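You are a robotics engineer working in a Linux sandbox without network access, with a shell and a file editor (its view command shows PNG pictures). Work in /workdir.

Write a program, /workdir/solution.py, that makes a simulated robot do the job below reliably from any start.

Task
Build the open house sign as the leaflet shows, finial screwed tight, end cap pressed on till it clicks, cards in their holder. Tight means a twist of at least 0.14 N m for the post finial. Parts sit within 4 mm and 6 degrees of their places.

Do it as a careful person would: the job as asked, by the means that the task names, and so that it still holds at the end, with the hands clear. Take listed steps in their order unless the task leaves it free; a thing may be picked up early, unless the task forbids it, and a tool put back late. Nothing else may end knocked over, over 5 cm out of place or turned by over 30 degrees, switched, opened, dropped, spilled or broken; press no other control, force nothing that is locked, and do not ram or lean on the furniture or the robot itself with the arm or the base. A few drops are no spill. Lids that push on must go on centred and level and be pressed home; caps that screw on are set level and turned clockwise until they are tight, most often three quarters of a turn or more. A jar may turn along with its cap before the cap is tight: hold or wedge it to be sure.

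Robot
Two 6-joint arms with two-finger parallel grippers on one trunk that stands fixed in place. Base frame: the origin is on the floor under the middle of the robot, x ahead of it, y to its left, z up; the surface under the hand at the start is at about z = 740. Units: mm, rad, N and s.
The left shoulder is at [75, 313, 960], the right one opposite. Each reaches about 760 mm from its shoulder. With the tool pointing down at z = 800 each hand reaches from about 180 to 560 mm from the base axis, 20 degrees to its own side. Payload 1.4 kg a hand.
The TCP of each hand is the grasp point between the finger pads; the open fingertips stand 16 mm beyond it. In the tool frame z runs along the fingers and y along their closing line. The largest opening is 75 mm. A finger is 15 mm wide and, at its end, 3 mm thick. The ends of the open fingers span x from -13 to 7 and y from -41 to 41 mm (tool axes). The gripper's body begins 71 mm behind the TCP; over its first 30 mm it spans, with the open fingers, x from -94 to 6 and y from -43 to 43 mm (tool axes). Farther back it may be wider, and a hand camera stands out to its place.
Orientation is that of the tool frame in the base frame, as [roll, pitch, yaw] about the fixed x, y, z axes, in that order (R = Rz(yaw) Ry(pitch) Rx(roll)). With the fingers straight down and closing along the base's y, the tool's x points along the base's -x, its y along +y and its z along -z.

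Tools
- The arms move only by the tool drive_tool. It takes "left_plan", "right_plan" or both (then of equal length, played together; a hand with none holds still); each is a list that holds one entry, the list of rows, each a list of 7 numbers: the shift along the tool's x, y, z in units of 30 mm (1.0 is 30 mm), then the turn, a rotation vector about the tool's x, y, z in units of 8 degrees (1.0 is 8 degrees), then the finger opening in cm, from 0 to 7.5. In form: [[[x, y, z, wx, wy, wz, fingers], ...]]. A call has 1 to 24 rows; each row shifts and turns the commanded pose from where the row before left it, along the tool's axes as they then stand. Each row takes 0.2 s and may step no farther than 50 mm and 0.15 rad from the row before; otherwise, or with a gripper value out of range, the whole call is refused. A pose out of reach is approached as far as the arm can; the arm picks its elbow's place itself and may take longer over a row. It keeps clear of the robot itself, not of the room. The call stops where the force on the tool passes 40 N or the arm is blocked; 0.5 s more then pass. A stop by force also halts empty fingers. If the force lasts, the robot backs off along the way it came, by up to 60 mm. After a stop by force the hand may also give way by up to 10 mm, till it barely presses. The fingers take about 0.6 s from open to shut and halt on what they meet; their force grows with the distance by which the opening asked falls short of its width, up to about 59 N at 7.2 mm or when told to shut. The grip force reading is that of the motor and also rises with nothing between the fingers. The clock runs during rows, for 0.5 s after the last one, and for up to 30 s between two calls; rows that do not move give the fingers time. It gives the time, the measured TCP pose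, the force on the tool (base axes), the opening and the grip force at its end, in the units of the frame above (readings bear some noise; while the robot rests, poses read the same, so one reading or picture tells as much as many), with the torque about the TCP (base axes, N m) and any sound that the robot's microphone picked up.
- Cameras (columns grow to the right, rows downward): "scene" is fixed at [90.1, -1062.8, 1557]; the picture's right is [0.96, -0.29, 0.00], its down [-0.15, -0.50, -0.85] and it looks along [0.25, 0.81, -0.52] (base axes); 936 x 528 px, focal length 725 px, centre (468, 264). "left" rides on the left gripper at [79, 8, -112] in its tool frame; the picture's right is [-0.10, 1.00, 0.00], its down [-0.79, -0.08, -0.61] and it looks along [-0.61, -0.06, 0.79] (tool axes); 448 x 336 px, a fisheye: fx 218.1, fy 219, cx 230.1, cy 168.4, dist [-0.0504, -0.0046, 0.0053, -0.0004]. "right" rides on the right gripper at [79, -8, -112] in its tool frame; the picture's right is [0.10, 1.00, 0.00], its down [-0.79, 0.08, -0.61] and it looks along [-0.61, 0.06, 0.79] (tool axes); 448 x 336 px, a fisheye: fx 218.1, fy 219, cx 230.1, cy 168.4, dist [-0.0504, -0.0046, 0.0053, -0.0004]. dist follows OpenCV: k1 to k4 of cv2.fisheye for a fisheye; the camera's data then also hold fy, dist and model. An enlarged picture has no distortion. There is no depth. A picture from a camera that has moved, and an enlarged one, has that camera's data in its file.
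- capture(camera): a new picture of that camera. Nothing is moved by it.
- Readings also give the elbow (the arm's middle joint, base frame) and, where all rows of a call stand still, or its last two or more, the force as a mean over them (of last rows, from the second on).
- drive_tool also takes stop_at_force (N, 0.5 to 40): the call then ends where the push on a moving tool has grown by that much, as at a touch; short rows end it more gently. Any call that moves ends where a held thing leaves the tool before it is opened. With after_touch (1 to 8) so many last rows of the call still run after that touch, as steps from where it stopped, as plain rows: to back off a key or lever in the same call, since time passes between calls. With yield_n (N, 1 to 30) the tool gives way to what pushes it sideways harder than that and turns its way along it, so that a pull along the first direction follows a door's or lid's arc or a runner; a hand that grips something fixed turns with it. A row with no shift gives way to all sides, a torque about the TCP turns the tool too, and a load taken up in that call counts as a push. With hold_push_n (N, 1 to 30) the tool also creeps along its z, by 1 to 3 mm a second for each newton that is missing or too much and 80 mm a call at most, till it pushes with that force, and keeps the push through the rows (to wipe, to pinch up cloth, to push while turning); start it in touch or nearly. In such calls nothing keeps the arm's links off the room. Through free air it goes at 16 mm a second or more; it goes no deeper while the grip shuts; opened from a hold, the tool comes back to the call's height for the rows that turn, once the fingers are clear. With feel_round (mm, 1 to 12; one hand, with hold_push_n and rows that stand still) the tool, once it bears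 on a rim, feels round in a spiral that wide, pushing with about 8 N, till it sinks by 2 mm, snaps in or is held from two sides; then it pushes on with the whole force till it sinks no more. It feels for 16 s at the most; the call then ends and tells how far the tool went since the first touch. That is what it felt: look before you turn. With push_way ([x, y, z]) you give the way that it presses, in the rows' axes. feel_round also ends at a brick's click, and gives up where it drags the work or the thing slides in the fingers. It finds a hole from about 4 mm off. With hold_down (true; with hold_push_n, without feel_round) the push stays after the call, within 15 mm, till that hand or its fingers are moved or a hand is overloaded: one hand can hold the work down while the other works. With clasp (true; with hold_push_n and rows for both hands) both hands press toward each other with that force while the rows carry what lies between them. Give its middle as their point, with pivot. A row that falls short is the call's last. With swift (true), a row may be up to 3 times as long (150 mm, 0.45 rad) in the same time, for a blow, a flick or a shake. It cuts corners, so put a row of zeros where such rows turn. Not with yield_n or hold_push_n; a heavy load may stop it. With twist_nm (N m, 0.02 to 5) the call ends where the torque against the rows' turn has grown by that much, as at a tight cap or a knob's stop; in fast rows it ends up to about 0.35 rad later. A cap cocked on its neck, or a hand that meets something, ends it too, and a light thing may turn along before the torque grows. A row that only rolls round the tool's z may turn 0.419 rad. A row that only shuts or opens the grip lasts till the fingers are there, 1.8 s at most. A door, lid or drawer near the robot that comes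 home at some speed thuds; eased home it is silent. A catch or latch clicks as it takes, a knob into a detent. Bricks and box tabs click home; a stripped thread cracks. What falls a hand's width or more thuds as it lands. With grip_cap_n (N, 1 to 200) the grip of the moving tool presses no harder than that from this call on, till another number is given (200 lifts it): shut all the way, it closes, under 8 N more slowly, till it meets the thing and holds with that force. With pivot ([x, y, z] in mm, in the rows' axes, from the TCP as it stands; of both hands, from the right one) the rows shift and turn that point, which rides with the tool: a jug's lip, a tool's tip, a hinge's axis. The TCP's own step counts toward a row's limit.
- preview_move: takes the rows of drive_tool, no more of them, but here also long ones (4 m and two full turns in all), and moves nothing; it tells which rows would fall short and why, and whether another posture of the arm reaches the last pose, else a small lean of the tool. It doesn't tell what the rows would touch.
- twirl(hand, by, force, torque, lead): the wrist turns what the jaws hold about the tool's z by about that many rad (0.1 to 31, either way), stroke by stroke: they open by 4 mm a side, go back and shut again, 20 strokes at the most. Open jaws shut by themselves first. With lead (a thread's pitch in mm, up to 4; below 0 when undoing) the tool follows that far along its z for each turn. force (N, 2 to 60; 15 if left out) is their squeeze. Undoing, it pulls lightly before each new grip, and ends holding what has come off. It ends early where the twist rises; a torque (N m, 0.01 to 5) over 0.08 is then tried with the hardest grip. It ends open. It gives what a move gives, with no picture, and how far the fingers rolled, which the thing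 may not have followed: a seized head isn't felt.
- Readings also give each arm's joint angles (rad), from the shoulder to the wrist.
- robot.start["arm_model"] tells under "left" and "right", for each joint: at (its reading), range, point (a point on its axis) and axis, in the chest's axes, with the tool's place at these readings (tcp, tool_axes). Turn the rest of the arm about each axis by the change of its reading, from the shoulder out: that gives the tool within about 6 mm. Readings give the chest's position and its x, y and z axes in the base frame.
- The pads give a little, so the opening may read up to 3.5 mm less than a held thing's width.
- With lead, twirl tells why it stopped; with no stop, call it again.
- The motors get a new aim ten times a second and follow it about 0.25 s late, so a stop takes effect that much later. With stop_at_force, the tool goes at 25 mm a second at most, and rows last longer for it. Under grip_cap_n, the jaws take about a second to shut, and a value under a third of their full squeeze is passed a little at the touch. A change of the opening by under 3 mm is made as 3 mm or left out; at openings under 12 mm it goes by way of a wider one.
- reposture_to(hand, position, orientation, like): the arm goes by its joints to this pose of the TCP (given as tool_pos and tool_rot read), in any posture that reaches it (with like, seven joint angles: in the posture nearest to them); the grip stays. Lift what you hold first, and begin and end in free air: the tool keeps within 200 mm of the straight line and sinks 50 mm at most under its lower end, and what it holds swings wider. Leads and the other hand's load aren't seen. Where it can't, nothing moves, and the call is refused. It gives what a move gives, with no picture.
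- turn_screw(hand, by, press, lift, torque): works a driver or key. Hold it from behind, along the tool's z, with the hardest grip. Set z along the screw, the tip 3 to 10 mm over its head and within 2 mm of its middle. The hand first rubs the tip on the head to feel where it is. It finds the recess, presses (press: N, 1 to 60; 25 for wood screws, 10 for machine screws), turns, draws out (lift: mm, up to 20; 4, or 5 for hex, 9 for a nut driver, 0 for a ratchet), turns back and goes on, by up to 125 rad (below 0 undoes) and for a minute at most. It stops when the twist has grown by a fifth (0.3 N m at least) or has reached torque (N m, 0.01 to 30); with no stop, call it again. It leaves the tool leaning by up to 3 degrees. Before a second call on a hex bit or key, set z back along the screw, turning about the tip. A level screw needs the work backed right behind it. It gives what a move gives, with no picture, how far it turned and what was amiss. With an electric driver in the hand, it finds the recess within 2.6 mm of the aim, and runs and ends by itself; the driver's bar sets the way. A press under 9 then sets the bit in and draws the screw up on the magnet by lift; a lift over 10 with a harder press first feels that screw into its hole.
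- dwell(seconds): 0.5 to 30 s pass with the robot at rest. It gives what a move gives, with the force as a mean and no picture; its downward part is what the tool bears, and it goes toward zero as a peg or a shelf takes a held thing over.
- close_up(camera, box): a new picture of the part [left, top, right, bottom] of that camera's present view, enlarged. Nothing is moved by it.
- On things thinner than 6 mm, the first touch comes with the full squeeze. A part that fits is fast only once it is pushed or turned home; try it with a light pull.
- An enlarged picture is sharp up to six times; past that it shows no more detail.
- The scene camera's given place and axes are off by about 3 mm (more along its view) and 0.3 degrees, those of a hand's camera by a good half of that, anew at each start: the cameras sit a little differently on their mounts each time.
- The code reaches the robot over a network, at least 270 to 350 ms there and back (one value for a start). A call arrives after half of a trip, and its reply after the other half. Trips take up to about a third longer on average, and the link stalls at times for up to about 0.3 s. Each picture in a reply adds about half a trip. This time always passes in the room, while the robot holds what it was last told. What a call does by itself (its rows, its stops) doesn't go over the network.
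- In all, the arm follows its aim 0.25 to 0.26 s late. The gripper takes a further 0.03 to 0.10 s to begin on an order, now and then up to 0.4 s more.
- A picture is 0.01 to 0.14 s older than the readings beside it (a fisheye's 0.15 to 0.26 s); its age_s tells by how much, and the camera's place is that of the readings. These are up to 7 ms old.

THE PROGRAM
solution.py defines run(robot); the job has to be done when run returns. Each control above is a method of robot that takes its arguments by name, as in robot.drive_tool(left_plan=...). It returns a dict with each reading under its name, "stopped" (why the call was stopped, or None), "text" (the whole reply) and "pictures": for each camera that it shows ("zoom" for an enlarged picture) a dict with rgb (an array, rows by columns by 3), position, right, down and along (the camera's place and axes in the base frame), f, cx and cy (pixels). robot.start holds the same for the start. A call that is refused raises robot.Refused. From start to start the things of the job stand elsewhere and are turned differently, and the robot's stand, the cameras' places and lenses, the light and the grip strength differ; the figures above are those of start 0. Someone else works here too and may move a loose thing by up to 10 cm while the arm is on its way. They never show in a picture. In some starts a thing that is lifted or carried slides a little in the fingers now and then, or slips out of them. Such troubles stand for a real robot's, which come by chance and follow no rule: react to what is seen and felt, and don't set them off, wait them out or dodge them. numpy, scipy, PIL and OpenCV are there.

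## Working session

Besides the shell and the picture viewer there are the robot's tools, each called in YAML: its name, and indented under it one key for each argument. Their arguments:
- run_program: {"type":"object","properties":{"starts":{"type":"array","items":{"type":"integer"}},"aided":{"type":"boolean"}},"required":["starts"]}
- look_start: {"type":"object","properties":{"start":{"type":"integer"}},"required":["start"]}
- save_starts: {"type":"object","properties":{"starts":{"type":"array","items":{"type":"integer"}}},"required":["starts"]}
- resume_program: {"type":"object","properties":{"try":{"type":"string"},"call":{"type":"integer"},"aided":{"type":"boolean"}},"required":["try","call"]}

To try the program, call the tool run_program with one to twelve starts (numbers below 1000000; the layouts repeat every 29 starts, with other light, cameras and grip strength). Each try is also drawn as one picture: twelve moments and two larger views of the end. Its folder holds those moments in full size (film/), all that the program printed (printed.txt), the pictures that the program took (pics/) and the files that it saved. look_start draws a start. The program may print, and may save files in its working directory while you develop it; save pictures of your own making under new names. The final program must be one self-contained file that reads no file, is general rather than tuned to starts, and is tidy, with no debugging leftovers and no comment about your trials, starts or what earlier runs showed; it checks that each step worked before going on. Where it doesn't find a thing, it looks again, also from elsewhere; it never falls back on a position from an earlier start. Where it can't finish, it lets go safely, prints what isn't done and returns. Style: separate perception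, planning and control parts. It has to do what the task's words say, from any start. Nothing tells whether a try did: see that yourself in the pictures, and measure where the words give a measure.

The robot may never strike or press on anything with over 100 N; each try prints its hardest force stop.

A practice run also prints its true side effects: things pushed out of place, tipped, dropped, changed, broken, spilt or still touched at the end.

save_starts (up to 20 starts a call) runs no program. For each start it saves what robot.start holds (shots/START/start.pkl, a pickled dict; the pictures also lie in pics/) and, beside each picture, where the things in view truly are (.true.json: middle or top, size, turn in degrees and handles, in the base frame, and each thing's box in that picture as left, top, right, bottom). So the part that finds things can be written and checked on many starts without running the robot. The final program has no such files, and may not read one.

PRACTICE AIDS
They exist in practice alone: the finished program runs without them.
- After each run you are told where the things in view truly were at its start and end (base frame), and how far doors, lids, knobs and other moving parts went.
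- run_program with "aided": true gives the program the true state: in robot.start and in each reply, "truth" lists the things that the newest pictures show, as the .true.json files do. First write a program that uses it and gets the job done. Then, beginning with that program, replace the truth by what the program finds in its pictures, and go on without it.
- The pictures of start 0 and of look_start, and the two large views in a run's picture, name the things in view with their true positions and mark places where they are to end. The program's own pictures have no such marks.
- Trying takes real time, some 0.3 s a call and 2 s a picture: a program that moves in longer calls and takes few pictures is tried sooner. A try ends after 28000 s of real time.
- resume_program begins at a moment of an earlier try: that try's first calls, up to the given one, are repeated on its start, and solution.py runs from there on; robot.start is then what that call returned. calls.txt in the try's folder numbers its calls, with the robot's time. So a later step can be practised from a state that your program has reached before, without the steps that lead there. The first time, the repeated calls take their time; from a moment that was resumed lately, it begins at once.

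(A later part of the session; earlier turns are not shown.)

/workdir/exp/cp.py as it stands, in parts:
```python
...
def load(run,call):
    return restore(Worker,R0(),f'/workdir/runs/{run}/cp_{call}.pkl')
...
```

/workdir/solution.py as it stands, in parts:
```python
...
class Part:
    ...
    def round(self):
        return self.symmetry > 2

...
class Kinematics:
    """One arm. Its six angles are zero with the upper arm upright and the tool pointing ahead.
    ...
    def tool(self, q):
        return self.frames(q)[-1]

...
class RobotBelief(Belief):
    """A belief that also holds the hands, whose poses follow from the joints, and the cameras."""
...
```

```bash
cd /workdir && cat go.sh mk.sh; cat exp/cp.py; python3 - <<'E'
import pickle, numpy as np
s=pickle.load(open('shots/0/start.pkl','rb'))
for side in ('left','right'):
    print(side, np.round(s['arm_model'][side]['range'],3).tolist())
import solution as S
for side in S.SIDES:
    k=S.Kinematics(side,s); print(k.low.round(3),k.high.round(3))
E
ls runs | tail -14; grep -n "LAG\|TROUBLE\|UNSURE" runs/058_247*/printed.txt | cut -c1-220 | head -30
```

```text
#!/bin/bash
# go.sh [checkpoint] [todo...]
cd /workdir; cp=${1:-}; shift
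{ [ -n "$cp" ] && [ "$cp" != - ] && echo "CP='/workdir/runs/$cp.pkl'" || echo "CP=None"; [ -n "$1" ] && echo "TODO='$*'.split()" || echo "TODO=STEPS"; } > exp/cfg.py
./mk.sh exp/cfg.py exp/r1.py
#!/bin/bash
cat /workdir/src/*.py /workdir/dev.py "$@" > /workdir/solution.py && python3 -m py_compile /workdir/solution.py
import sys,pickle,glob,re,os; sys.path.insert(0,'/workdir')
import solution as S
from solution import *
class R0:
    class Refused(Exception): pass
def load(run,call):
    return restore(Worker,R0(),f'/workdir/runs/{run}/cp_{call}.pkl')
import json
from PIL import Image
def pic(run,call):
    calls=[int(l.split()[0]) for l in open(f'/workdir/runs/{run}/calls.txt') if 'capture' in l or 'close_up' in l]
    fs=sorted(glob.glob(f'/workdir/runs/{run}/pics/*.png'),key=lambda f:int(os.path.basename(f).split('_')[0]))
    f=fs[len(fs)-len(calls)+calls.index(call)]
    return {**json.load(open(f[:-3]+'json')),'rgb':np.array(Image.open(f).convert('RGB'))}
def show(B,views,names,out='/workdir/v/a.png',sc=.6):
    cv2.imwrite(out,cv2.resize(np.hstack([overlay(B,v,names) for v in views])[...,::-1],None,fx=sc,fy=sc,interpolation=cv2.INTER_AREA))
def views_at(w,run,call,cams):
    return [w.eyes.view_of(c,Picture(pic(run,call+k),np.median(w.eyes.tones[c],0))) for k,c in enumerate(cams)]
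def last_views(w,run,call):
    kinds={int(l.split()[0]):l.split()[3] for l in open(f'/workdir/runs/{run}/calls.txt') if l.split()[0].isdigit()}
    out=[]
    while kinds[call] in('capture','close_up'):
        d=pic(run,call); c=min(('scene',*SIDES),key=lambda c:norm(w.belief[c+' camera'][:3,3]-d['position']))
        out.insert(0,w.eyes.view_of(c,Picture(d,np.median(w.eyes.tones[c],0)))); call-=1
    return out
def pose_arms(w,run,calls):
    """sets the joints from whole pictures: calls={side:call}"""
    st=S.DEV['start']
    for side,c in calls.items():
        arm=Kinematics(side,st); mount=inv(arm.tool(arm.angles(st[f'{side}_joint angles'])))@camera_pose(st['pictures'][side])
        w.belief.q[side]=arm.solve(camera_pose(pic(run,c))@inv(mount))[0]; w.belief.gap[side]=75; w.belief.put(side,pose(),spread(1.5,.4),side+' arm')
    w.belief.follow_joints()
def case(run,n):
    w=load(run,min(int(f.split('_')[-1][:-4]) for f in glob.glob(f'/workdir/runs/{run}/cp_*')))
    name,b,vs=pickle.load(open(f'/workdir/runs/{run}/case_{n}.pkl','rb')); views=[]
    for s,f in b.pop('arms').items(): w.belief.arms[s].flaws=f
    vars(w.belief).update(b)
    for c,d in vs:
        p=Picture.__new__(Picture); vars(p).update(d,rgb=cv2.imdecode(d['rgb'],1).astype('f4')); views.append(w.eyes.view_of(c.split()[0],p))
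    return w,name,views
left [[-2.583, 3.019], [-1.536, 2.059], [0.0, 0.0], [0.035, 3.054], [-1.536, 1.536], [0.035, 3.107], [-2.059, 2.059]]
right [[-2.583, 3.019], [-1.536, 2.059], [0.0, 0.0], [0.035, 3.054], [-1.536, 1.536], [0.035, 3.107], [-2.059, 2.059]]
[-3.02 -1.54 -1.13 -1.54 -1.54 -2.06] [2.58 2.06 1.48 1.54 1.54 2.06]
[-2.58 -1.54 -1.13 -1.54 -1.54 -2.06] [3.02 2.06 1.48 1.54 1.54 2.06]
058_start261
058_start264
mock0
mock10
mock13
mock14
mock16
mock17
mock21
mock22
mock27
mock28
mock6
mock9grep: runs/058_247*/printed.txt: No such file or directory
```

```bash
cd /workdir && for r in 240 243 264; do echo == $r; grep -n "height\|stroke \|PLACED finial\|SIGN" runs/058_$r*/printed.txt | awk '/PLACED finial/{p=1} p' | cut -c1-200 | head -40; done
```

```text
== 240
== 243
== 264grep: runs/058_240*/printed.txt: No such file or directory
grep: runs/058_243*/printed.txt: No such file or directory
grep: runs/058_264*/printed.txt: No such file or directory
```

```bash
cd /workdir && grep -n "LAG\|TROUBLE\|UNSURE" runs/058_start247/printed.txt | cut -c1-220 | head -30; for r in 240 243 264; do echo == $r; grep "height\|stroke \|PLACED finial\|SIGN" runs/058_start$r/printed.txt | awk '/PLACED finial/{p=1} p' | cut -c1-170 | head -32; done
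```

```text
== 240
== 243
== 264
```

```bash
cd /workdir && ls runs/058_start247 | head -20; cat tr.sh; cat w.sh; cat dev.py | head -120
```

```text
calls.txt
cp_24.pkl
cp_29.pkl
cp_48.pkl
cp_53.pkl
f001.jpg
f002.jpg
f003.jpg
f004.jpg
f005.jpg
f006.jpg
f007.jpg
f008.jpg
film
film.png
pics
printed.txt
solution.py
start.pkl
trace.txt
#!/bin/bash
# tr.sh run [pattern]   (exact run name, else prefix; env F first field, W width, T tail, A/B = awk from/to patterns)
p=/workdir/runs/${1%/}; if [ -d $p ]; then ds=$p; else ds=$(ls -dv $p*); fi
for d in $ds; do [ "$ds" != $p ] && echo "== ${d##*_}"
awk -v a="${A:-.}" -v b="${B:-^$}" '$0~a{f=1} f{print} f&&$0~b{exit}' $d/trace.txt | grep -E "${2:-.}" | cut -d' ' -f${F:-3}- | sed -E 's/([0-9]\.[0-9])[0-9]/\1/g; s/ +/ /g; s/\[ /[/g; s/ \]/]/g; s/-?\b0\.0?([] ])/0\1/g' | cut -c1-${W:-150} | tail -${T:-100000}; done 2>&1 | head -${H:-120}
#!/bin/bash
# w.sh run from to [regex]: the trace between two call numbers
awk -v a=$2 -v b=$3 '$1>=a&&$1<=b' /workdir/runs/$1/trace.txt | grep -E "${4:-.}" | grep -v checkpoint | cut -d' ' -f1,3- | sed -E "s/([0-9]\.[0-9])[0-9]/\1/g; s/ +/ /g; s/\[ /[/g; s/ \]/]/g; s/-?\b0\.0?([] ])/0\1/g; s/moved //; s/install make_move //; s/fit#/#/; s/ 0.0mm 0.0deg//; s/[',]//g" | cut -c1-${W:-110} | head -${H:-40}
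# ---- development only
import pickle, time, os, traceback
np.set_printoptions(precision=2, suppress=True, linewidth=200)
LIMIT = 6600
DEV = dict(log=None, n=0, calls=0, pics=0, t0=time.time(), truth={}, robot=None)
def trace(*a):
    if DEV['log'] is None: DEV['log'] = open('trace.txt', 'w')
    print('%d %.0fs' % (DEV['calls'], time.time() - DEV['t0']), *[round(float(x), 2) if isinstance(x, (float, np.floating)) else x for x in a], file=DEV['log'], flush=True)
def overlay(belief, view, names):
    im = np.ascontiguousarray(view.picture.rgb.astype('u1')); poses = belief.poses()
    for n in names:
        p = Probes(view.picture, PARTS[n].shape, belief.relative(n, view.camera)[0], view.things(belief, poses, n), spread(0, 0), 260)
        if p.count:
            for u, v in zip(p.pixels, Match([p], [np.eye(6)]).pull(np.zeros(p.count))[0]):
                cv2.circle(im, tuple(int(x) for x in u * 16), 10, (0, 255, 0) if v > .35 else (255, 0, 255), -1, cv2.LINE_AA, 4)
    if im.shape[1] > 448: im = cv2.resize(im[:, 204:732], (448, 448), interpolation=cv2.INTER_AREA)
    return np.pad(im, ((0, 448 - len(im)), (0, 0), (0, 0)))
def trace_fit(belief, s, views, names):
    if not views or DEV.get('quiet'): return
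    DEV['n'] += 1; n = names[0]; c = views[0].camera; m = PARTS[n].shape.middle
    a, b = belief.relative(n, c)[0], s.belief.relative(n, c)[0]
    trace('fit#%d' % DEV['n'], n + '+' * (len(names) - 1), 'n%d f%d w%d%s moved %.1fmm %.1fdeg' % (s.expected, 100 * s.found, 100 * s.weakest, ' p%d' % (100 * s.painted) * (s.painted is not Sighting.painted), norm(apply(a, m) - apply(b, m)), norm(difference(a, b)[3:]) / DEG))
    caller = [f.name for f in traceback.extract_stack()]
    if 'near_pinch' in caller and 'search_hand' not in caller and (s.merit < .36 and DEV['n'] < 500 or DEV['n'] % 23 == 0): keep_case(belief, views, n)
    if (n != 'base' or s.found < .45) and ('search_hand' not in caller or s.merit > .36) and DEV['n'] < 900:
        show = set(names) | {k for k in s.belief.poses() if k == 'base' or s.belief.parent[k] in PARTS}
        cv2.imwrite('f%03d.jpg' % DEV['n'], np.hstack([overlay(s.belief, v, show) for v in views])[..., ::-1])
def keep_case(belief, views, n):
    b = dict(vars(belief)); b['arms'] = {s: a.flaws for s, a in b['arms'].items()}
    pickle.dump((n, b, [(v.camera, {**vars(v.picture), 'rgb': cv2.imencode('.jpg', v.picture.rgb.astype('u1'), [1, 97])[1]}) for v in views]), open('case_%d.pkl' % DEV['n'], 'wb'))
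def checkpoint(w, tag):
    keep = {k: v for k, v in vars(w).items() if k not in ('belief', 'eyes', 'hands', 'last_hold')}
    b = dict(vars(w.belief)); b['arms'] = {s: a.flaws for s, a in b['arms'].items()}
    pickle.dump((keep, b, w.eyes.tones, {k: getattr(w.hands, k) for k in ('aim', 'opening', 'droop')}, None), open('cp_%d.pkl' % DEV['calls'], 'wb'))
    if not DEV.get('kept'): DEV['kept'] = 1; pickle.dump({**DEV['start']}, open('start.pkl', 'wb'))
    trace('checkpoint', tag)
def restore(cls, robot, path):
    keep, b, tones, h, start = pickle.load(open(path, 'rb')); robot.start = DEV['start'] = start or pickle.load(open(os.path.dirname(path) + '/start.pkl', 'rb'))
    w = cls(robot); vars(w).update(keep); w.eyes.tones = tones; vars(w.hands).update(h)
    for s, f in b.pop('arms').items(): w.belief.arms[s].flaws = f
    vars(w.belief).update(b); DEV['calls'] = int(path.split('_')[-1][:-4]); return w
NAMES = {'sign base': 'base', 'sign parts rack': 'rack', 'sign post': 'post', 'sign arm': 'arm', 'brass locking peg': 'peg', 'hanging sign panel': 'panel', 'rider strip': 'rider', 'card holder': 'holder', 'sales card pack': 'cards', 'arm end cap': 'cap', 'post finial': 'finial', 'sign leaflet': 'leaflet'}
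def true_pose(t):
    n = NAMES[t['name']]; T = pose(np.r_[t['centre'][:2], 0], rot(Z * t['yaw'] * DEG)) @ resting(n, PARTS[n].rests[0])
    if n in ('panel', 'rider'): T[2, 3] = t['foot_top_z'][0]
    return T
def off_truth(n, at):
    if n not in DEV['truth']: return ''
    T = true_pose(DEV['truth'][n]); m = PARTS[n].shape.middle
    return 'off %.0fmm %.0fdeg' % (norm(apply(at, m) - DEV['truth'][n]['centre']), min(norm(difference(at @ u, T)[3:]) for u in PARTS[n].turns) / DEG)
def sign_truth():
    t = DEV['truth']; out = []
    if 'base' not in t: return ''
    x = rot(Z * t['base']['yaw'] * DEG)[:, 0]
    for a, b, d in (('post', 'base', -85), ('arm', 'post', 85), ('panel', 'arm', 15.2), ('rider', 'arm', 16.5)):
        if a in t and b in t and norm(np.subtract(t[a]['centre'], t[b]['centre'])[:2] - d * x[:2]) < 60: out.append('%s%+.1f' % (a[:2], np.subtract(t[a]['centre'], t[b]['centre']) @ x - d) + ('z%d' % t[a]['centre'][2] if a == 'rider' else ''))
    return 'true ' + ' '.join(out)
def lean_truth(w, side, count):
    t = DEV['truth']
    if 'finial' not in t or count > 12: return ''
    if side: w.hands.robot.capture(camera=side)
    R = rot(Z * t['base']['yaw'] * DEG)
    return 'LEAN %s %s' % (np.round(np.subtract(t['finial']['centre'], t['base']['centre']) @ R - (-85, 25, 200), 1), t['post']['centre'][2]) + (sign_truth()[4:] if side else '')
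class Spy:
    def __init__(s, robot): s.r = robot; s.start = DEV['start'] = robot.start; s.Refused = robot.Refused; s.note(robot.start)
    def note(s, r):
        for t in r.get('truth', []):
            if t['name'] in NAMES: DEV['truth'][NAMES[t['name']]] = t
    def __getattr__(s, name):
        def f(**k):
            if time.time() - DEV['t0'] > LIMIT: raise SystemExit('time limit')
            try: r = getattr(s.r, name)(**k)
            except s.Refused as e: trace('REFUSED', name, e); raise
            DEV['calls'] += 1; s.note(r)
            if 'chest axes' in r['text']:
                extra = r['text'].split('chest axes')[-1].split('\n')[1:]
                if extra: trace('TEXT', name, ' | '.join(extra)[:330])
            return r
        return f
```

```bash
cd /workdir && W=220 ./tr.sh 058_start247 "LAG|TROUBLE|UNSURE|WHERE"; for r in 240 243 264; do echo == $r; A="PLACED finial" H=30 W=130 ./tr.sh 058_start$r "height|stroke |PLACED finial|SIGN"; done
```

```text
UNSURE 0 ['base', 'rack', 'leaflet', 'panel', 'rider', 'holder', 'arm', 'post', 'cards', 'finial', 'cap', 'peg']
LAG [-12.1 -2.6 0 -0.5 3.2 -0.7] [0.1 0.6 -0.3 1.4 -0.5 -1.6] [-3.4, -1.0, -1.4]
LAG [-14.6 -2.2 0 -0.6 3.9 -0.4] [0.1 0.6 -0.3 1.4 -0.5 -1.6] [0.0, 0.5, 0.3]
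LAG [-12.9 -2.4 0 -0.5 3.5 -0.1] [0.1 0.6 -0.3 1.4 -0.5 -1.6] [5.5, 0.8, -1.2]
LAG [-12.7 -1.9 0 -0.5 3.7 0] [0.1 0.6 -0.3 1.4 -0.5 -1.6] [3.1, 0.7, -1.5]
TROUBLE the right hand met something
WHERE come_clear retreat reach go check_free
UNSURE 0 ['base', 'rack', 'leaflet', 'panel', 'rider', 'holder', 'arm', 'post', 'cards', 'finial', 'cap', 'peg']
LAG [-14.3 -1.6 0 -0.6 3.7 -0.6] [0.1 0.6 -0.3 1.4 -0.5 -1.6] [1.1, 0.3, -0.6]
LAG [-13.4 -1.8 0 -0.6 3.6 -0.3] [0.1 0.6 -0.3 1.4 -0.5 -1.6] [-3.5, -1.5, -2.7]
TROUBLE the right hand met something
WHERE survey go_if_free go check_free
LAG [-12.1 -1.8 0 -0.5 3.4 -0.1] [0.1 0.6 -0.3 1.4 -0.5 -1.6] [2.3, 0.4, -0.9]
LAG [-13.7 -1.3 0 -0.6 3.8 0] [0.1 0.6 -0.3 1.4 -0.5 -1.6] [-1.2, -0.7, -3.1]
TROUBLE the right hand met something
WHERE come_clear retreat reach go check_free
== 240
PLACED finial 6.2 0.3 0.2
SIGN {'peg': '-0.2/0.4', 'finial': '6.2/0.1'} true po+1.0 ar+0 pa+1.8 ri+1.5z929
SIGN {'arm': '0.3/1.9', 'panel': '2.1/0.3', 'rider': '0.0/1.4'} true po+1.0 ar+0 pa+1.8 ri+1.5z929
PLACED finial 6.1 0.1 0.1
stroke left 4.6 100.0 [-0.9 0 -0.3 9.]
height 6.2 ['0.2', '2.4', '0.0'] true po+1.0 ar+0 pa+1.8 ri+1.5z929 LEAN [2. 0 11.] 858.0
height 6.3 ['-0.1', '2.8', '-0.1'] true po+1.0 ar+0 pa+1.8 ri+1.5z929 LEAN [2. 0 11.] 858.0
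height 6.1 ['-0.1', '2.6', '0.0'] true po+1.0 ar+0 pa+1.8 ri+1.5z929 LEAN [2. 1. 11.] 858.0
height 6.2 ['0.2', '2.7', '-0.0'] true po+1.0 ar+0 pa+1.8 ri+1.5z929 LEAN [2. 0 11.] 858.0
height 5.4 ['0.2', '2.8', '-0.0'] true po+1.0 ar+0 pa+1.8 ri+1.5z929 LEAN [2. 0 10.] 858.0
height 4.6 ['0.2', '3.0', '-0.0'] true po+1.0 ar+0 pa+2.8 ri+1.5z929 LEAN [2. -1. 10.] 858.0
SIGN {'peg': '-0.2/0.6', 'finial': '4.7/0.2'} true po+1.0 ar+0 pa+2.8 ri+1.5z929
SIGN {'arm': '0.6/2.2', 'panel': '2.6/0.0', 'rider': '-0.4/1.3'} true po+1.0 ar+0 pa+2.8 ri+1.5z929
PLACED finial 4.6 0.1 0.2
stroke left 4.7 100.0 [-0.9 0 -0.1 9.]
height 4.6 ['0.5', '2.4', '-0.3'] true po+1.0 ar+0 pa+2.8 ri+1.5z929 LEAN [2. -1. 10.] 858.0
height 4.5 ['0.6', '2.3', '-0.0'] true po+1.0 ar+0 pa+2.8 ri+1.5z929 LEAN [2. -1. 10.] 858.0
height 4.5 ['0.3', '2.2', '-0.0'] true po+1.0 ar+0 pa+2.8 ri+1.5z929 LEAN [2. 0 10.] 858.0
height 4.4 ['0.5', '2.4', '0.0'] true po+1.0 ar+0 pa+2.8 ri+1.5z929 LEAN [2. 0 10.] 858.0
height 3.7 ['0.6', '2.5', '0.1'] true po+1.0 ar+0 pa+2.8 ri+1.5z929 LEAN [2. 0 9.] 858.0
height 2.9 ['0.9', '2.3', '0.1'] true po+1.0 ar+1.0 pa+1.8 ri+1.5z929 LEAN [2. 0 8.] 858.0
height 2.1 ['1.3', '2.1', '0.2'] true po+1.0 ar+1.0 pa+1.8 ri+1.5z929 LEAN [2. 0 7.] 858.0
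height 1.4 ['1.4', '2.0', '0.3'] true po+1.0 ar+1.0 pa+1.8 ri+1.5z929 LEAN [2. 0 7.] 858.0
height 0.8 ['1.2', '2.1', '0.2'] true po+1.0 ar+1.0 pa+1.8 ri+0.5z929 LEAN [2. 0 6.] 858.0
height 0.1 ['1.2', '1.9', '0.2'] true po+1.0 ar+1.0 pa+1.8 ri+0.5z929 LEAN [2. 0 5.] 858.0
SIGN {'peg': '-0.1/0.7', 'finial': '0.2/0.2'} true po+1.0 ar+1.0 pa+0.8 ri-0.5z929
SIGN {'arm': '1.1/2.5', 'panel': '1.9/0.1', 'rider': '-0.1/0.1'} true po+1.0 ar+1.0 pa+0.8 ri-0.5z929
SIGN {'holder': '0.1/0.6'} true po+1.0 ar+1.0 pa+0.8 ri+0.5z929
SIGN {'holder': '-0.0/0.8'} true po+1.0 ar+1.0 pa+0.8 ri+0.5z929
SIGN {'arm': '0.5/2.4', 'panel': '2.0/0.1', 'rider': '-0.0/0.3'} true po+1.0 ar+1.0 pa+0.8 ri+0.5z929
== 243
PLACED finial 6.0 0.2 0.2
SIGN {'peg': '-0.1/0.5', 'finial': '6.1/0.0'} true po+1.0 ar+3.0 pa-2.2 ri-1.5z929
SIGN {'arm': '2.4/2.5', 'panel': '-0.8/0.4', 'rider': '0.2/1.1'} true po+1.0 ar+3.0 pa-2.2 ri-1.5z929
PLACED finial 5.9 0 0.3
stroke left 4.5 100.0 [-1. 0 0 9.]
height 6.1 ['3.1', '-1.4', '0.0'] true po+1.0 ar+3.0 pa-2.2 ri-1.5z929 LEAN [2. 0 11.] 858.0
height 5.9 ['3.3', '-1.7', '-0.1'] true po+1.0 ar+3.0 pa-2.2 ri-1.5z929 LEAN [2. 0 11.] 858.0
height 5.9 ['3.0', '-1.3', '0.1'] true po+1.0 ar+3.0 pa-2.2 ri-1.5z929 LEAN [2. 0 11.] 858.0
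height 5.9 ['3.3', '-1.8', '0.0'] true po+1.0 ar+3.0 pa-2.2 ri-1.5z929 LEAN [2. 0 11.] 858.0
height 5.0 ['3.5', '-1.8', '0.1'] true po+1.0 ar+3.0 pa-1.2 ri-0.5z929 LEAN [2. 1. 10.] 858.0
height 4.3 ['3.6', '-1.7', '0.1'] true po+1.0 ar+3.0 pa-1.2 ri-0.5z929 LEAN [2. 1. 10.] 858.0
height 3.3 ['3.2', '-1.4', '0.0'] true po+1.0 ar+3.0 pa-1.2 ri+0.5z929 LEAN [2. 0 9.] 858.0
height 2.5 ['3.6', '-2.6', '0.2'] true po+1.0 ar+3.0 pa-2.2 ri+0.5z929 LEAN [2. 0 8.] 858.0
height 1.8 ['3.8', '-2.9', '0.2'] true po+1.0 ar+3.0 pa-2.2 ri+0.5z929 LEAN [2. 0 7.] 858.0
height 1.2 ['3.9', '-3.0', '0.2'] true po+1.0 ar+3.0 pa-2.2 ri+0.5z929 LEAN [2. 0 6.] 858.0
SIGN {'peg': '-0.1/1.0', 'finial': '1.4/0.0'} true po+1.0 ar+3.0 pa-2.2 ri+0.5z929
SIGN {'arm': '3.8/2.4', 'panel': '-2.5/0.5', 'rider': '-0.2/0.5'} true po+1.0 ar+3.0 pa-2.2 ri+0.5z929
SIGN {'panel': '0.3/0.6'} true po+1.0 ar+3.0 pa-0.2 ri+0.5z929
PLACED finial 1.4 0 0.2
stroke left 5.3 90.0 [-0.9 0 -0.1 9.]
height 1.4 ['3.4', '0.5', '-0.1'] true po+1.0 ar+3.0 pa-0.2 ri+0.5z929 LEAN [2. 0 6.] 858.0
height 1.4 ['3.5', '0.1', '-0.1'] true po+1.0 ar+3.0 pa-0.2 ri+0.5z929 LEAN [2. 0 6.] 858.0
height 1.3 ['3.4', '0.2', '0.2'] true po+1.0 ar+3.0 pa-0.2 ri+0.5z929 LEAN [2. 0 6.] 858.0
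height 1.3 ['3.5', '0.0', '-0.0'] true po+1.0 ar+3.0 pa-0.2 ri+0.5z929 LEAN [2. 0 6.] 858.0
height 0.7 ['3.6', '0.3', '-0.1'] true po+1.0 ar+3.0 pa-0.2 ri+0.5z929 LEAN [2. -1. 6.] 858.0
height 0.2 ['3.6', '0.1', '-0.1'] true po+1.0 ar+3.0 pa-0.2 ri+0.5z929 LEAN [2. 2. 5.] 858.0
SIGN {'peg': '-0.1/0.6', 'finial': '0.3/0.0'} true po+1.0 ar+3.0 pa-0.2 ri+0.5z929
SIGN {'arm': '3.5/2.1', 'panel': '0.3/0.9', 'rider': '-0.2/0.2'} true po+1.0 ar+3.0 pa-0.2 ri+0.5z929
SIGN {'holder': '0.0/0.6'} true po+1.0 ar+3.0 pa-0.2 ri+0.5z929
SIGN {'cards': '0.2/1.1'} true po+1.0 ar+3.0 pa-0.2 ri+0.5z929
== 264
PLACED finial 6.1 0.1 0.1
SIGN {'peg': '-0.2/0.1', 'finial': '6.1/0.1'} true po+1.0 ar+2.0 pa-3.2 ri+1.5z929
SIGN {'arm': '2.3/2.1', 'panel': '-3.3/0.1', 'rider': '0.1/1.4'} true po+1.0 ar+2.0 pa-3.2 ri+1.5z929
SIGN {'panel': '-2.1/0.3'} true po+1.0 ar+2.0 pa-2.2 ri+1.5z929
PLACED finial 6.1 0 0.3
stroke left 4.3 110.0 [-0.9 0 -0.3 9.]
height 6.2 ['2.5', '-2.5', '-0.2'] true po+1.0 ar+2.0 pa-2.2 ri+1.5z929 LEAN [2. 0 11.] 858.0
height 6.5 ['2.7', '-2.6', '-0.3'] true po+1.0 ar+2.0 pa-2.2 ri+1.5z929 LEAN [2. 0 11.] 858.0
height 6.4 ['2.2', '-2.6', '-0.2'] true po+1.0 ar+2.0 pa-2.2 ri+1.5z929 LEAN [2. 1. 11.] 858.0
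height 6.5 ['2.5', '-2.5', '-0.4'] true po+1.0 ar+2.0 pa-2.2 ri+1.5z929 LEAN [2. 0 11.] 858.0
height 5.4 ['2.9', '-2.7', '-0.4'] true po+1.0 ar+2.0 pa-2.2 ri+1.5z929 LEAN [2. 0 10.] 858.0
height 4.5 ['3.4', '-2.8', '-0.5'] true po+1.0 ar+2.0 pa-2.2 ri+1.5z929 LEAN [2. 0 9.] 858.0
height 3.6 ['3.7', '-3.2', '-0.4'] true po+1.0 ar+2.0 pa-2.2 ri+1.5z929 LEAN [2. 0 9.] 858.0
SIGN {'peg': '-0.3/0.7', 'finial': '3.6/0.1'} true po+1.0 ar+2.0 pa-2.2 ri+1.5z929
SIGN {'arm': '3.3/2.1', 'panel': '-2.9/0.5', 'rider': '-0.7/0.5'} true po+1.0 ar+2.0 pa-2.2 ri+1.5z929
SIGN {'panel': '-0.1/0.7'} true po+1.0 ar+2.0 pa-0.2 ri+1.5z929
PLACED finial 3.4 0.2 0.5
stroke left 4.9 100.0 [-0.9 0 -0.3 9.]
height 3.6 ['2.9', '-0.8', '-0.4'] true po+1.0 ar+2.0 pa-0.2 ri+1.5z929 LEAN [2. 0 8.] 858.0
height 3.5 ['2.6', '-0.4', '-0.4'] true po+1.0 ar+2.0 pa-0.2 ri+1.5z929 LEAN [2. 0 8.] 858.0
height 3.4 ['2.1', '1.7', '-0.2'] true po+1.0 ar+2.0 pa-0.2 ri+1.5z929 LEAN [2. 2. 9.] 858.0
height 3.5 ['2.3', '0.0', '-0.3'] true po+1.0 ar+2.0 pa-0.2 ri+1.5z929 LEAN [2. 2. 9.] 858.0
height 2.7 ['2.6', '-0.1', '-0.5'] true po+1.0 ar+3.0 pa-1.2 ri+1.5z929 LEAN [2. 0 8.] 858.0
height 2.0 ['2.8', '-0.2', '-0.5'] true po+1.0 ar+3.0 pa-1.2 ri+1.5z929 LEAN [2. 0 7.] 858.0
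height 1.2 ['3.0', '-0.4', '-0.4'] true po+1.0 ar+3.0 pa-1.2 ri+1.5z929 LEAN [2. -1. 6.] 858.0
height 0.9 ['3.1', '-0.5', '-0.5'] true po+1.0 ar+3.0 pa-1.2 ri+0.5z929 LEAN [2. -1. 6.] 858.0
height 0.3 ['3.1', '-0.4', '-0.6'] true po+1.0 ar+3.0 pa-1.2 ri+1.5z929 LEAN [2. 0 5.] 858.0
SIGN {'peg': '-0.3/0.7', 'finial': '0.2/0.1'} true po+1.0 ar+3.0 pa-1.2 ri+1.5z929
SIGN {'arm': '3.6/2.2', 'panel': '-0.8/1.0', 'rider': '-0.7/0.4'} true po+1.0 ar+3.0 pa-1.2 ri+1.5z929
SIGN {'holder': '-0.1/0.4'} true po+1.0 ar+3.0 pa-0.2 ri+1.5z929
```

```bash
cd /workdir && for r in 056 057 058; do for d in runs/${r}_*; do echo -n "${d##*/} "; grep -E "PLACED|true po" $d/trace.txt | awk '/PLACED/{n=$4} /true po/{match($0,/ar[+-][0-9.]+/); a[n]=substr($0,RSTART+2,RLENGTH-4); match($0,/true po.*/); last=substr($0,RSTART,40)} END{print "arm",a["arm"],"peg",a["peg"],"panel",a["panel"],"cap",a["cap"],"rider",a["rider"],"finial",a["finial"],last}'; done; done; cat src/15_parts.py
```

```text
056_start212 arm +0 peg +0 panel +1 cap -0 rider -0 finial +1 true po+0.5 ar+1.4 pa-0.1 ri+1.6z929
056_start213 arm +0 peg +0 panel +1 cap +0 rider -1 finial +1 true po+1.0 ar+1.0 pa+0.8 ri-0.5z929
056_start214 arm -0 peg -1 panel +0 cap +0 rider +0 finial +3 true po+0.6 ar+3.0 pa-1.2 ri+1.5z929
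056_start215 arm +0 peg +3 panel +0 cap +0 rider +0 finial +1 true po+1.0 ar+1.0 pa+1.8 ri+1.5z929
056_start216 arm -0 peg +0 panel +0 cap +0 rider +0 finial +1 true po+1.1 ar+1.1 pa-1.2 ri+2.5z929
056_start217 arm -1 peg +0 panel -1 cap -1 rider -1 finial +1 true po+1.0 ar+1.0 pa-1.2 ri+1.5z929
056_start218 arm +0 peg -1 panel +2 cap +3 rider +2 finial +2 true po+1.0 ar+2.0 pa-1.2 ri-0.5z929
056_start219 arm -0 peg +0 panel +2 cap +1 rider +1 finial +3 true po+1.6 ar+2.1 pa+0.1 ri+2.7z929
056_start220 arm +0 peg +0 panel +0 cap +0 rider +0 finial +3 true po+1.0 ar+3.0 pa-2.2 ri+2.5z929
056_start221 arm +2 peg +1 panel +2 cap +3 rider +3 finial +3 true po+0.7 ar+3.5 pa+0.5 ri+1.4z929
056_start222 arm +2 peg +3 panel +0 cap -0 rider -0 finial +1 true po+1.0 ar+1.3 pa-0.9 ri+1.0z929
056_start223 arm -1 peg +0 panel +3 cap +0 rider +0 finial +3 true po+1.0 ar+3.0 pa-0.2 ri+1.5z929
057_start224 arm +0 peg -0 panel +0 cap +1 rider +1 finial +3 true po+1.1 ar+3.1 pa-2.2 ri+1.0z929
057_start225 arm +0 peg -0 panel -0 cap +0 rider +0 finial +1 true po+0.6 ar+1.8 pa+0.8 ri+0.1z929
057_start226 arm +0 peg +2 panel +0 cap +0 rider +1 finial +2 true po+1.0 ar+2.0 pa-0.2 ri+0.5z929
057_start227 arm +0 peg +1 panel +3 cap +2 rider +3 finial +3 true po+1.0 ar+3.0 pa+0.8 ri-0.5z929
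057_start228 arm -1 peg +1 panel -0 cap -0 rider -0 finial -0 true po+1.1 ar-0.0 pa-0.2 ri+1.5z929
057_start229 arm +0 peg +0 panel +0 cap +0 rider +0 finial +1 true po+1.0 ar+1.0 pa-2.2 ri+1.5z929
057_start230 arm -0 peg +1 panel +0 cap -0 rider +0 finial +3 true po+0.2 ar+3.9 pa+1.6 ri+0.6z929
057_start231 arm +0 peg +0 panel +2 cap +0 rider +2 finial +2 true po+1.0 ar+2.0 pa+0.8 ri+2.5z929
057_start232 arm +0 peg +0 panel +1 cap -1 rider +0 finial +4 true po+0.0 ar+4.0 pa-1.2 ri+0.5z929
057_start233 arm +0 peg +2 panel +1 cap +0 rider +2 finial +1 true po+1.0 ar+2.0 pa-0.2 ri-0.5z929
057_start234 arm +3 peg +3 panel -0 cap -0 rider -0 finial -0 true po+0.9 ar-0.4 pa+0.1 ri+1.2z929
057_start235 arm -1 peg +0 panel +0 cap +0 rider +0 finial +2 true po+1.0 ar+2.0 pa+0.8 ri+1.5z929
058_start236 arm +0 peg +0 panel +0 cap +0 rider +1 finial +3 true po+1.0 ar+3.0 pa-1.2 ri+1.5z929
058_start239 arm +0 peg +3 panel +0 cap +0 rider +0 finial +2 true po+1.0 ar+2.0 pa-0.2 ri+0.5z929
058_start240 arm +0 peg +0 panel +0 cap +0 rider +0 finial +1 true po+1.0 ar+1.0 pa+0.8 ri+0.5z929
058_start241 arm +3 peg +2 panel +1 cap +0 rider +0 finial +1 true po+0.4 ar+2.3 pa-0.2 ri+1.6z929
058_start243 arm +0 peg +0 panel +3 cap +3 rider +3 finial +3 true po+1.0 ar+3.0 pa-0.2 ri+0.5z929
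058_start247 arm  peg  panel  cap  rider  finial  
058_start249 arm -1 peg -1 panel +3 cap +3 rider +3 finial +3 true po+1.0 ar+3.0 pa-2.2 ri+1.5z929
058_start252 arm -1 peg +3 panel +1 cap +0 rider +2 finial +3 true po+1.0 ar+3.0 pa-0.2 ri-0.5z929
058_start257 arm -1 peg -1 panel -1 cap -1 rider +0 finial +1 true po+1.0 ar+1.0 pa-0.2 ri+2.5z929
058_start259 arm +1 peg +0 panel +2 cap -0 rider +0 finial +1 true po+1.3 ar+2.1 pa-0.4 ri-1.0z929
058_start261 arm +0 peg +0 panel +2 cap +2 rider +2 finial +3 true po+1.0 ar+2.0 pa-2.2 ri+1.5z929
058_start264 arm +0 peg +0 panel +0 cap +1 rider +2 finial +3 true po+1.0 ar+3.0 pa-0.2 ri+1.5z929
# ======================================================================================
# Models: the parts of the sign
# ======================================================================================
# A part's frame is as in the finished sign: x along the sign's arm, z up.

TABLE_TOP = 740.0
TABLE_FRONT, TABLE_END = 280.0, 540.0  # how far the table reaches in front of the base, and to either side
UPRIGHT, ON_SIDE, ON_END, INVERTED = np.eye(3), rot(X * np.pi / 2), rot(-Y * np.pi / 2), rot(X * np.pi)


@dataclass
class Part:
    """A part's looks, where it may be pinched, and how it joins its host."""

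    shape: Shape
    paint: int                 # the colour by which it is found
    symmetry: int              # turns about z that leave it the same
    rests: tuple = (UPRIGHT,)  # ways to stand or lie, the usual one first
    pinches: tuple = ()        # (middle, closing line, width, cost)
    host: str = None
    seat: np.ndarray = None    # its pose in the host's frame
    way: np.ndarray = None     # the way in, in the host's frame
    travel: float = 0.0        # from the first touch to the seat
    noses: tuple = ((0, 0, 0),)  # the points of the part that enter, one after the other
    corner: tuple = None       # from the nose to a corner, if it is to enter corner first
    inset: tuple = (3.5,) * 3  # that corner is set this far inside the mouth
    hollow: bool = False       # the nose goes round its host, not into it
    steady: tuple = (0,)       # the costs of setting it down in the first of these ways
    bite: float = 4.0          # this deep in a mouth, it is surely in
    spare: float = 0.0         # it may be let go this far short of the seat
    lift: float = 0.0          # on its way in it rides this far above the seat
    yaws: tuple = (0, 360)     # the range of degrees by which it may be turned in its usual rest
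    footing: float = 0.0       # it first stands in the rack, this far above the table

    @property
    def round(self):
        return self.symmetry > 2

    @property
    def turns(self):
        return pose(axes=rot(np.arange(self.symmetry)[:, None] * Z * 2 * np.pi / self.symmetry))


def make_parts():
    base = Shape().block((-130, -65, 0), (130, 65, 22), BROWN, 3, [((-109.7, -52.7, 17), (-10.3, -25.3, 22))])
    base.block((-108, 2, 18), (-62, 48, 56), WHITE, 3, [((-99.3, 10.7, 18), (-70.7, 39.3, 56))])
    base.sticker((5, -49, 22.5), (115, -31, 22.5), LABEL, Z)
    bench = Shape().solid(corners((-900, 440, 0), (900, 500, 900)), ANY).solid(corners((565, -190, 0), (900, 440, 165)), ANY)
    rack = Shape().block((-80, -65, 0), (80, 65, 18), TAN, 1, [((-70.4, -53.2, 4), (21.3, -38.3, 18))])
    rack.hole((57.5, -30, 18), Z, 4.5)
    leaflet = Shape().wedge([(x, y, z) for x in (-210, 210) for y, z in ((-97, 1), (-95, 0), (50, 265), (52, 264))], WHITE)
    leaflet.solid(np.array([(side * x, y, z) for side in (-1, 1) for x, y, z in ((208, -94, 0), (190, 45, 240), (190, 96, 0))], float), ANY)
    post = Shape().block((-14, -14, 0), (14, 14, 200), WHITE, 1.5, [((-14, -8.25, 150.2), (14, 8.25, 172.5))])
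    post.rod(pose(), [(2.9, 200), (2.9, 210), (2, 211)], BRASS)
    arm = Shape().block((-56, -8, -28), (186, 8, 0), WHITE, 1, [((43, -2.85, -8), (130, 2.85, 0)),
                                                               ((-56, -8, -28), (0, 8, -22))])
    arm.hole((-39.5, 0, 0), Z, 4.1).rod(pose((186, 0, -14), ON_END.T), [(5, 0), (5, 8.6), (3.6, 10)], BRASS)
    arm.line(np.array([-56.0, -8, -22]), np.array([-56.0, 8, -22]), -X, -Z, 1)
    for side in (-Y, Y):
        arm.line(8 * side + (-56, 0, -22), 8 * side + (0, 0, -22), side, -Z, 1)
    arm.edges = arm.edges[arm.distance(arm.edges[:, :3]) < 0.5]
    peg = Shape().rod(pose(), [(2.7, 0), (3.85, 1.3), (3.85, 26)], BRASS).rod(pose(), [(8, 26), (8, 38), (6, 40)], BRASS)
    panel = Shape().block((-65, -2.5, 0), (65, 2.5, 79), TEAL, 0.5)
    for x in (-52, 52):
        panel.block((x - 5, -12.3, 85.7), (x + 5, 12.3, 122.7), BRASS, 1, [((x - 5, -9.15, 88.8), (x + 5, 9.15, 119.7))])
        panel.solid(corners((x - 4, -2.5, 79), (x + 4, 2.5, 85.7)), BRASS)
    cap = Shape().rod(pose(), [(15, 0), (15, 11.5)], BLACK).dome((0, 0, 11.5), (15, 15, 7.5), BLACK)
    cap.edges = cap.edges[cap.edges[:, 2] < 1]
    rider = Shape().block((-42, -2.5, 0), (42, 2.5, 32), RED, 1)
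    finial = Shape().rod(pose(), [(16, 0), (16, 11)], WHITE, 0.3).dome((0, 0, 27), (15, 15, 15), WHITE)
    finial.hole((0, 0, 0), -Z, 3.3)
    holder = Shape().block((-49, -13, 0), (49, 13, 28), TAN, 1, [((-45.5, -7.5, 4), (45.5, 7.5, 28))])
    cards = Shape().block((-44.5, -6.5, 0), (44.5, 6.5, 51), WHITE, 1)
    return {
        "base": Part(base, BROWN, 1, pinches=[((-85, 25, 47), line, 46, 0) for line in (X, Y)]),
        "bench": Part(bench, ANY, 1),  # the wall behind the table and the counter beside it, from where the base first lies
        "rack": Part(rack, TAN, 1),
        "leaflet": Part(leaflet, ANY, 1, yaws=(-180, -45)),
        "post": Part(post, WHITE, 2, (ON_END, ON_SIDE),
                     [((0, 0, z), line, 28, abs(z - 90) / 20) for z in (25, 80, 100, 120, 140, 185) for line in (X, Y)]
                     + [((0, 0, 160), Y, 28, 3.5)],
                     "base", pose((-85, 25, 12)), -Z, 44, corner=(14, 14, 0)),
        "arm": Part(arm, WHITE, 1, (UPRIGHT, ON_SIDE, ON_SIDE.T, INVERTED),
                    [((x, 0, -14), line, width, abs(x - 55) / 30) for x in (20, 45, 70, 95, 120, 145, 170)
                     for line, width in ((Y, 16), (Z, 28))],
                    "post", pose((14, 0, 172.3)), -X, 56, [(-56, 0, -11)], (0, 8, 11)),
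        "peg": Part(peg, BRASS, 24, (UPRIGHT, rot(X * 81 * DEG), INVERTED),
                    [((x, 0, 33 + abs(x) / 2), Y, 16, abs(x) / 2) for x in (-2, 0, 2)] + [((0, 0, 8), Y, 7.7, 1)],
                    "arm", pose((-39.5, 0, -26)), -Z, 26, steady=(5, 0), spare=10),
        "panel": Part(panel, TEAL, 1, (UPRIGHT, rot(X * 83.5 * DEG), rot(-X * 83.5 * DEG)),
                      [((x, 0, z), Y, width, cost) for x in (-52, 52)
                       for z, width, cost in ((106, 24.6, 0), (68, 5, 0.6), (40, 5, 1.5), (15, 5, 2.5))]
                      + [((x, y, 104.2), Z, 37, 12) for x in (-52, 52) for y in (-11.5, 11.5)]
                      + [((x, 0, 106), X, 10, 0.5) for x in (-52, 52)] + [((0, 0, 67), Y, 5, 0)],
                      "arm", pose((86.5, 0, -119.7)), -X, 156.5, [(-57, 0, 104.2), (47, 0, 104.2)], (0, 8, 14),
                      hollow=True, steady=(), lift=1.4, yaws=(-200, -20), footing=4),
        "cap": Part(cap, BLACK, 24, (UPRIGHT, ON_SIDE, INVERTED), [((0, 0, 8), Y, 30, 0), ((0, 0, 10), Y, 30, 0.2)],
                    "arm", pose((186, 0, -14), ON_END.T), -X, 10, bite=-1),
        "rider": Part(rider, RED, 1, (UPRIGHT, ON_SIDE, ON_SIDE.T, INVERTED),
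                      [((x, 0, 22), Y, 5, abs(x) / 60) for x in (-32, -16, 0, 16, 32)]
                      + [((x, y, 16), Z, 32, 2) for x in (-25, 25) for y in (-4, 4)],
                      "arm", pose((86.5, 0, -8)), -Z, 8, corner=(42, 2.5, 0), inset=(0, 2.5, 0),
                      steady=(4,), yaws=(-200, -20), footing=8),
        "finial": Part(finial, WHITE, 24, (rot(X * 93 * DEG), UPRIGHT), [((0, 0, 9), Y, 32, 0), ((0, 0, 28), Y, 30, 2)],
                       "post", pose((0, 0, 200)), -Z, 11, steady=(1, 0), bite=1.2),
        "holder": Part(holder, TAN, 2, (UPRIGHT, ON_SIDE, INVERTED),
                       [((x, 0, 16), Y, 26, abs(x) / 60) for x in (-36, -18, 0, 18, 36)]
                       + [((x, 0, 14), Z, 28, 1) for x in (-36, 0, 36)]
                       + [((x, y, 28), Y, 5.5, 12) for x in (-20, 20) for y in (-10.25, 10.25)],
                       "base", pose((-60, -39, 17)), -Z, 5, corner=(49, 13, 0), bite=2.5),
        "cards": Part(cards, WHITE, 2, (UPRIGHT, ON_SIDE, ON_END),
                      [((x, 0, 38), Y, 13, abs(x) / 60) for x in (-32, -16, 0, 16, 32)]
                      + [((x, y, 25.5), Z, 51, 6) for x in (-25, 25) for y in (-3.5, 3.5)],
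                      "holder", pose((0, 0, 4)), -Z, 24, corner=(44.5, 6.5, 0)),
    }


PARTS = make_parts()
# How far each part may shift and turn in its seat, in its own axes.
PLAY = {"post": spread(0.2, 0.6), "arm": spread((1, 0.2, 0.2), 0.6), "peg": spread(0.2, 1),
        "panel": spread((2.5, 2, 0.2), (1.2, 0.2, 0.6)), "cap": spread(0.1, 0.3), "rider": spread((1, 0.2, 0.2), (3, 0.3, 0.3)),
        "finial": spread(0.1, 0.3), "holder": spread(0.4, 0.4), "cards": spread(0.6, (2, 0.3, 0.7))}
# Patches with print or an opening, which tell apart poses that have the same outline.
MARKS = {"post": [((x, -12, 146), (x, 12, 177)) for x in (-14, 14)],
         "arm": [((45, -6, 0), (128, 6, 0)), ((-47, -6, 0), (-32, 6, 0))],
         "rider": [((-35, y, 20), (35, y, 27.5)) for y in (-2.5, 2.5)],
         "holder": [((-43, -11, 28), (43, 11, 28))],
         "cards": [((-38, y, 29), (38, y, 46)) for y in (-6.5, 6.5)],
         "cap": []}
RACK_SLOTS = {"panel": pose((0, 41.5, 4)), "rider": pose((-26, 0, 8))}
TABLE = (Shape().solid(corners((-400, -1500, 0), (1500, 1500, TABLE_TOP)), GREEN), pose())


def is_same_place(name, one, other, mm, degrees):
    """Whether two poses of a part are alike at its middle, but for turns that leave it the same."""
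    middle = pose(PARTS[name].shape.middle)
    return any(alike(one @ turn @ middle, other @ middle, mm, degrees) for turn in PARTS[name].turns)


def twins_of(name):
    """The motions that leave a part's bulk where it is, whatever becomes of its details."""
    part = PARTS[name]
    bulk = np.vstack(list(itertools.compress(part.shape.hulls, np.equal(part.shape.paints, part.paint))))
    size, middle = np.ptp(bulk, axis=0), (bulk.min(0) + bulk.max(0)) / 2
    return [turned(pose(), turn.as_rotvec(), middle) for turn in Rotation.create_group("C2" if part.round else "O", "X")
            if np.abs(np.abs(turn.apply(size)) - size).max() < 3]


def cocked_poses(name):
    """Poses, in its host's frame, of a part that has tipped over to one side just after its first touch."""
    part = PARTS[name]
    at = shifted(part.seat, (3 - part.travel) * part.way)
    tilts = min(14 / part.shape.radius, 25 * DEG) * circle(4) @ rot(swing(Z, part.way)).T
    return np.array([turned(at, tilt, apply(at, part.noses[0])) for tilt in tilts])


def resting(name, rest):
    """The pose of a part that rests on the table with its middle over the origin."""
    shape = PARTS[name].shape
    return pose((TABLE_TOP - ((shape.vertices - shape.middle) @ rest[2]).min()) * Z, rest) @ pose(-shape.middle)
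```

```bash
cd /workdir && grep -n "room" src/55_grasp.py | cut -c1-170; python3 - <<'E'
import pickle, numpy as np
s=pickle.load(open('shots/0/start.pkl','rb'))
import solution as S
b=S.RobotBelief(s); k=b.arms['left']; m=b.local['left camera']
for q in [(-0.15, 0.6, -0.35, 1.5, 0.55, 1.65),(-0.15, 0.6, -0.35, 1.38, 0.55, 1.65),(-0.15, 0.52, -0.22, 1.38, 0.55, 1.65),(-0.15, 0.45, -0.12, 1.38, 0.55, 1.65),(-0.15, 0.5, -0.17, 1.38, 0.55, 1.65)]:
    T=k.tool(np.array(q)); C=T@m
    print(q,T[:3,3].round(),C[:3,3].round(),C[:3,2].round(2))
E
```

```text
74:def reach_cost(room):
75:    return np.where(room > 0, 6 * np.exp(-np.abs(room) / 0.1), np.inf)
82:    alive, room, clear, last = np.arange(len(widths)), np.inf, AMPLE, None
85:        q, room_here = arm.solve(tools)
86:        room = np.minimum(room, room_here) * (1 if last is None else np.abs(q - last).max(1) < 1.2)
87:        clear = np.where(room > 0, clear, -1.0)
92:        alive, room, last, clear = (values[clear > 0] for values in (alive, room, q, clear))
95:    costs[alive] = reach_cost(room) + 4 * np.exp(-clear / 2) + 0.25 * np.maximum(-swaying, 0)
305:        """Slides and turns of a pose to the roomiest spots of the table, and the room there."""
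(-0.15, 0.6, -0.35, 1.5, 0.55, 1.65) [464. 364. 984.] [ 503.  366. 1116.] [-0.29 -0.06 -0.95]
(-0.15, 0.6, -0.35, 1.38, 0.55, 1.65) [486. 361. 982.] [ 510.  365. 1118.] [-0.18 -0.08 -0.98]
(-0.15, 0.52, -0.22, 1.38, 0.55, 1.65) [459. 365. 981.] [ 489.  368. 1116.] [-0.23 -0.07 -0.97]
(-0.15, 0.45, -0.12, 1.38, 0.55, 1.65) [436. 368. 983.] [ 470.  371. 1117.] [-0.26 -0.06 -0.96]
(-0.15, 0.5, -0.17, 1.38, 0.55, 1.65) [448. 367. 977.] [ 482.  369. 1111.] [-0.26 -0.06 -0.96]
```

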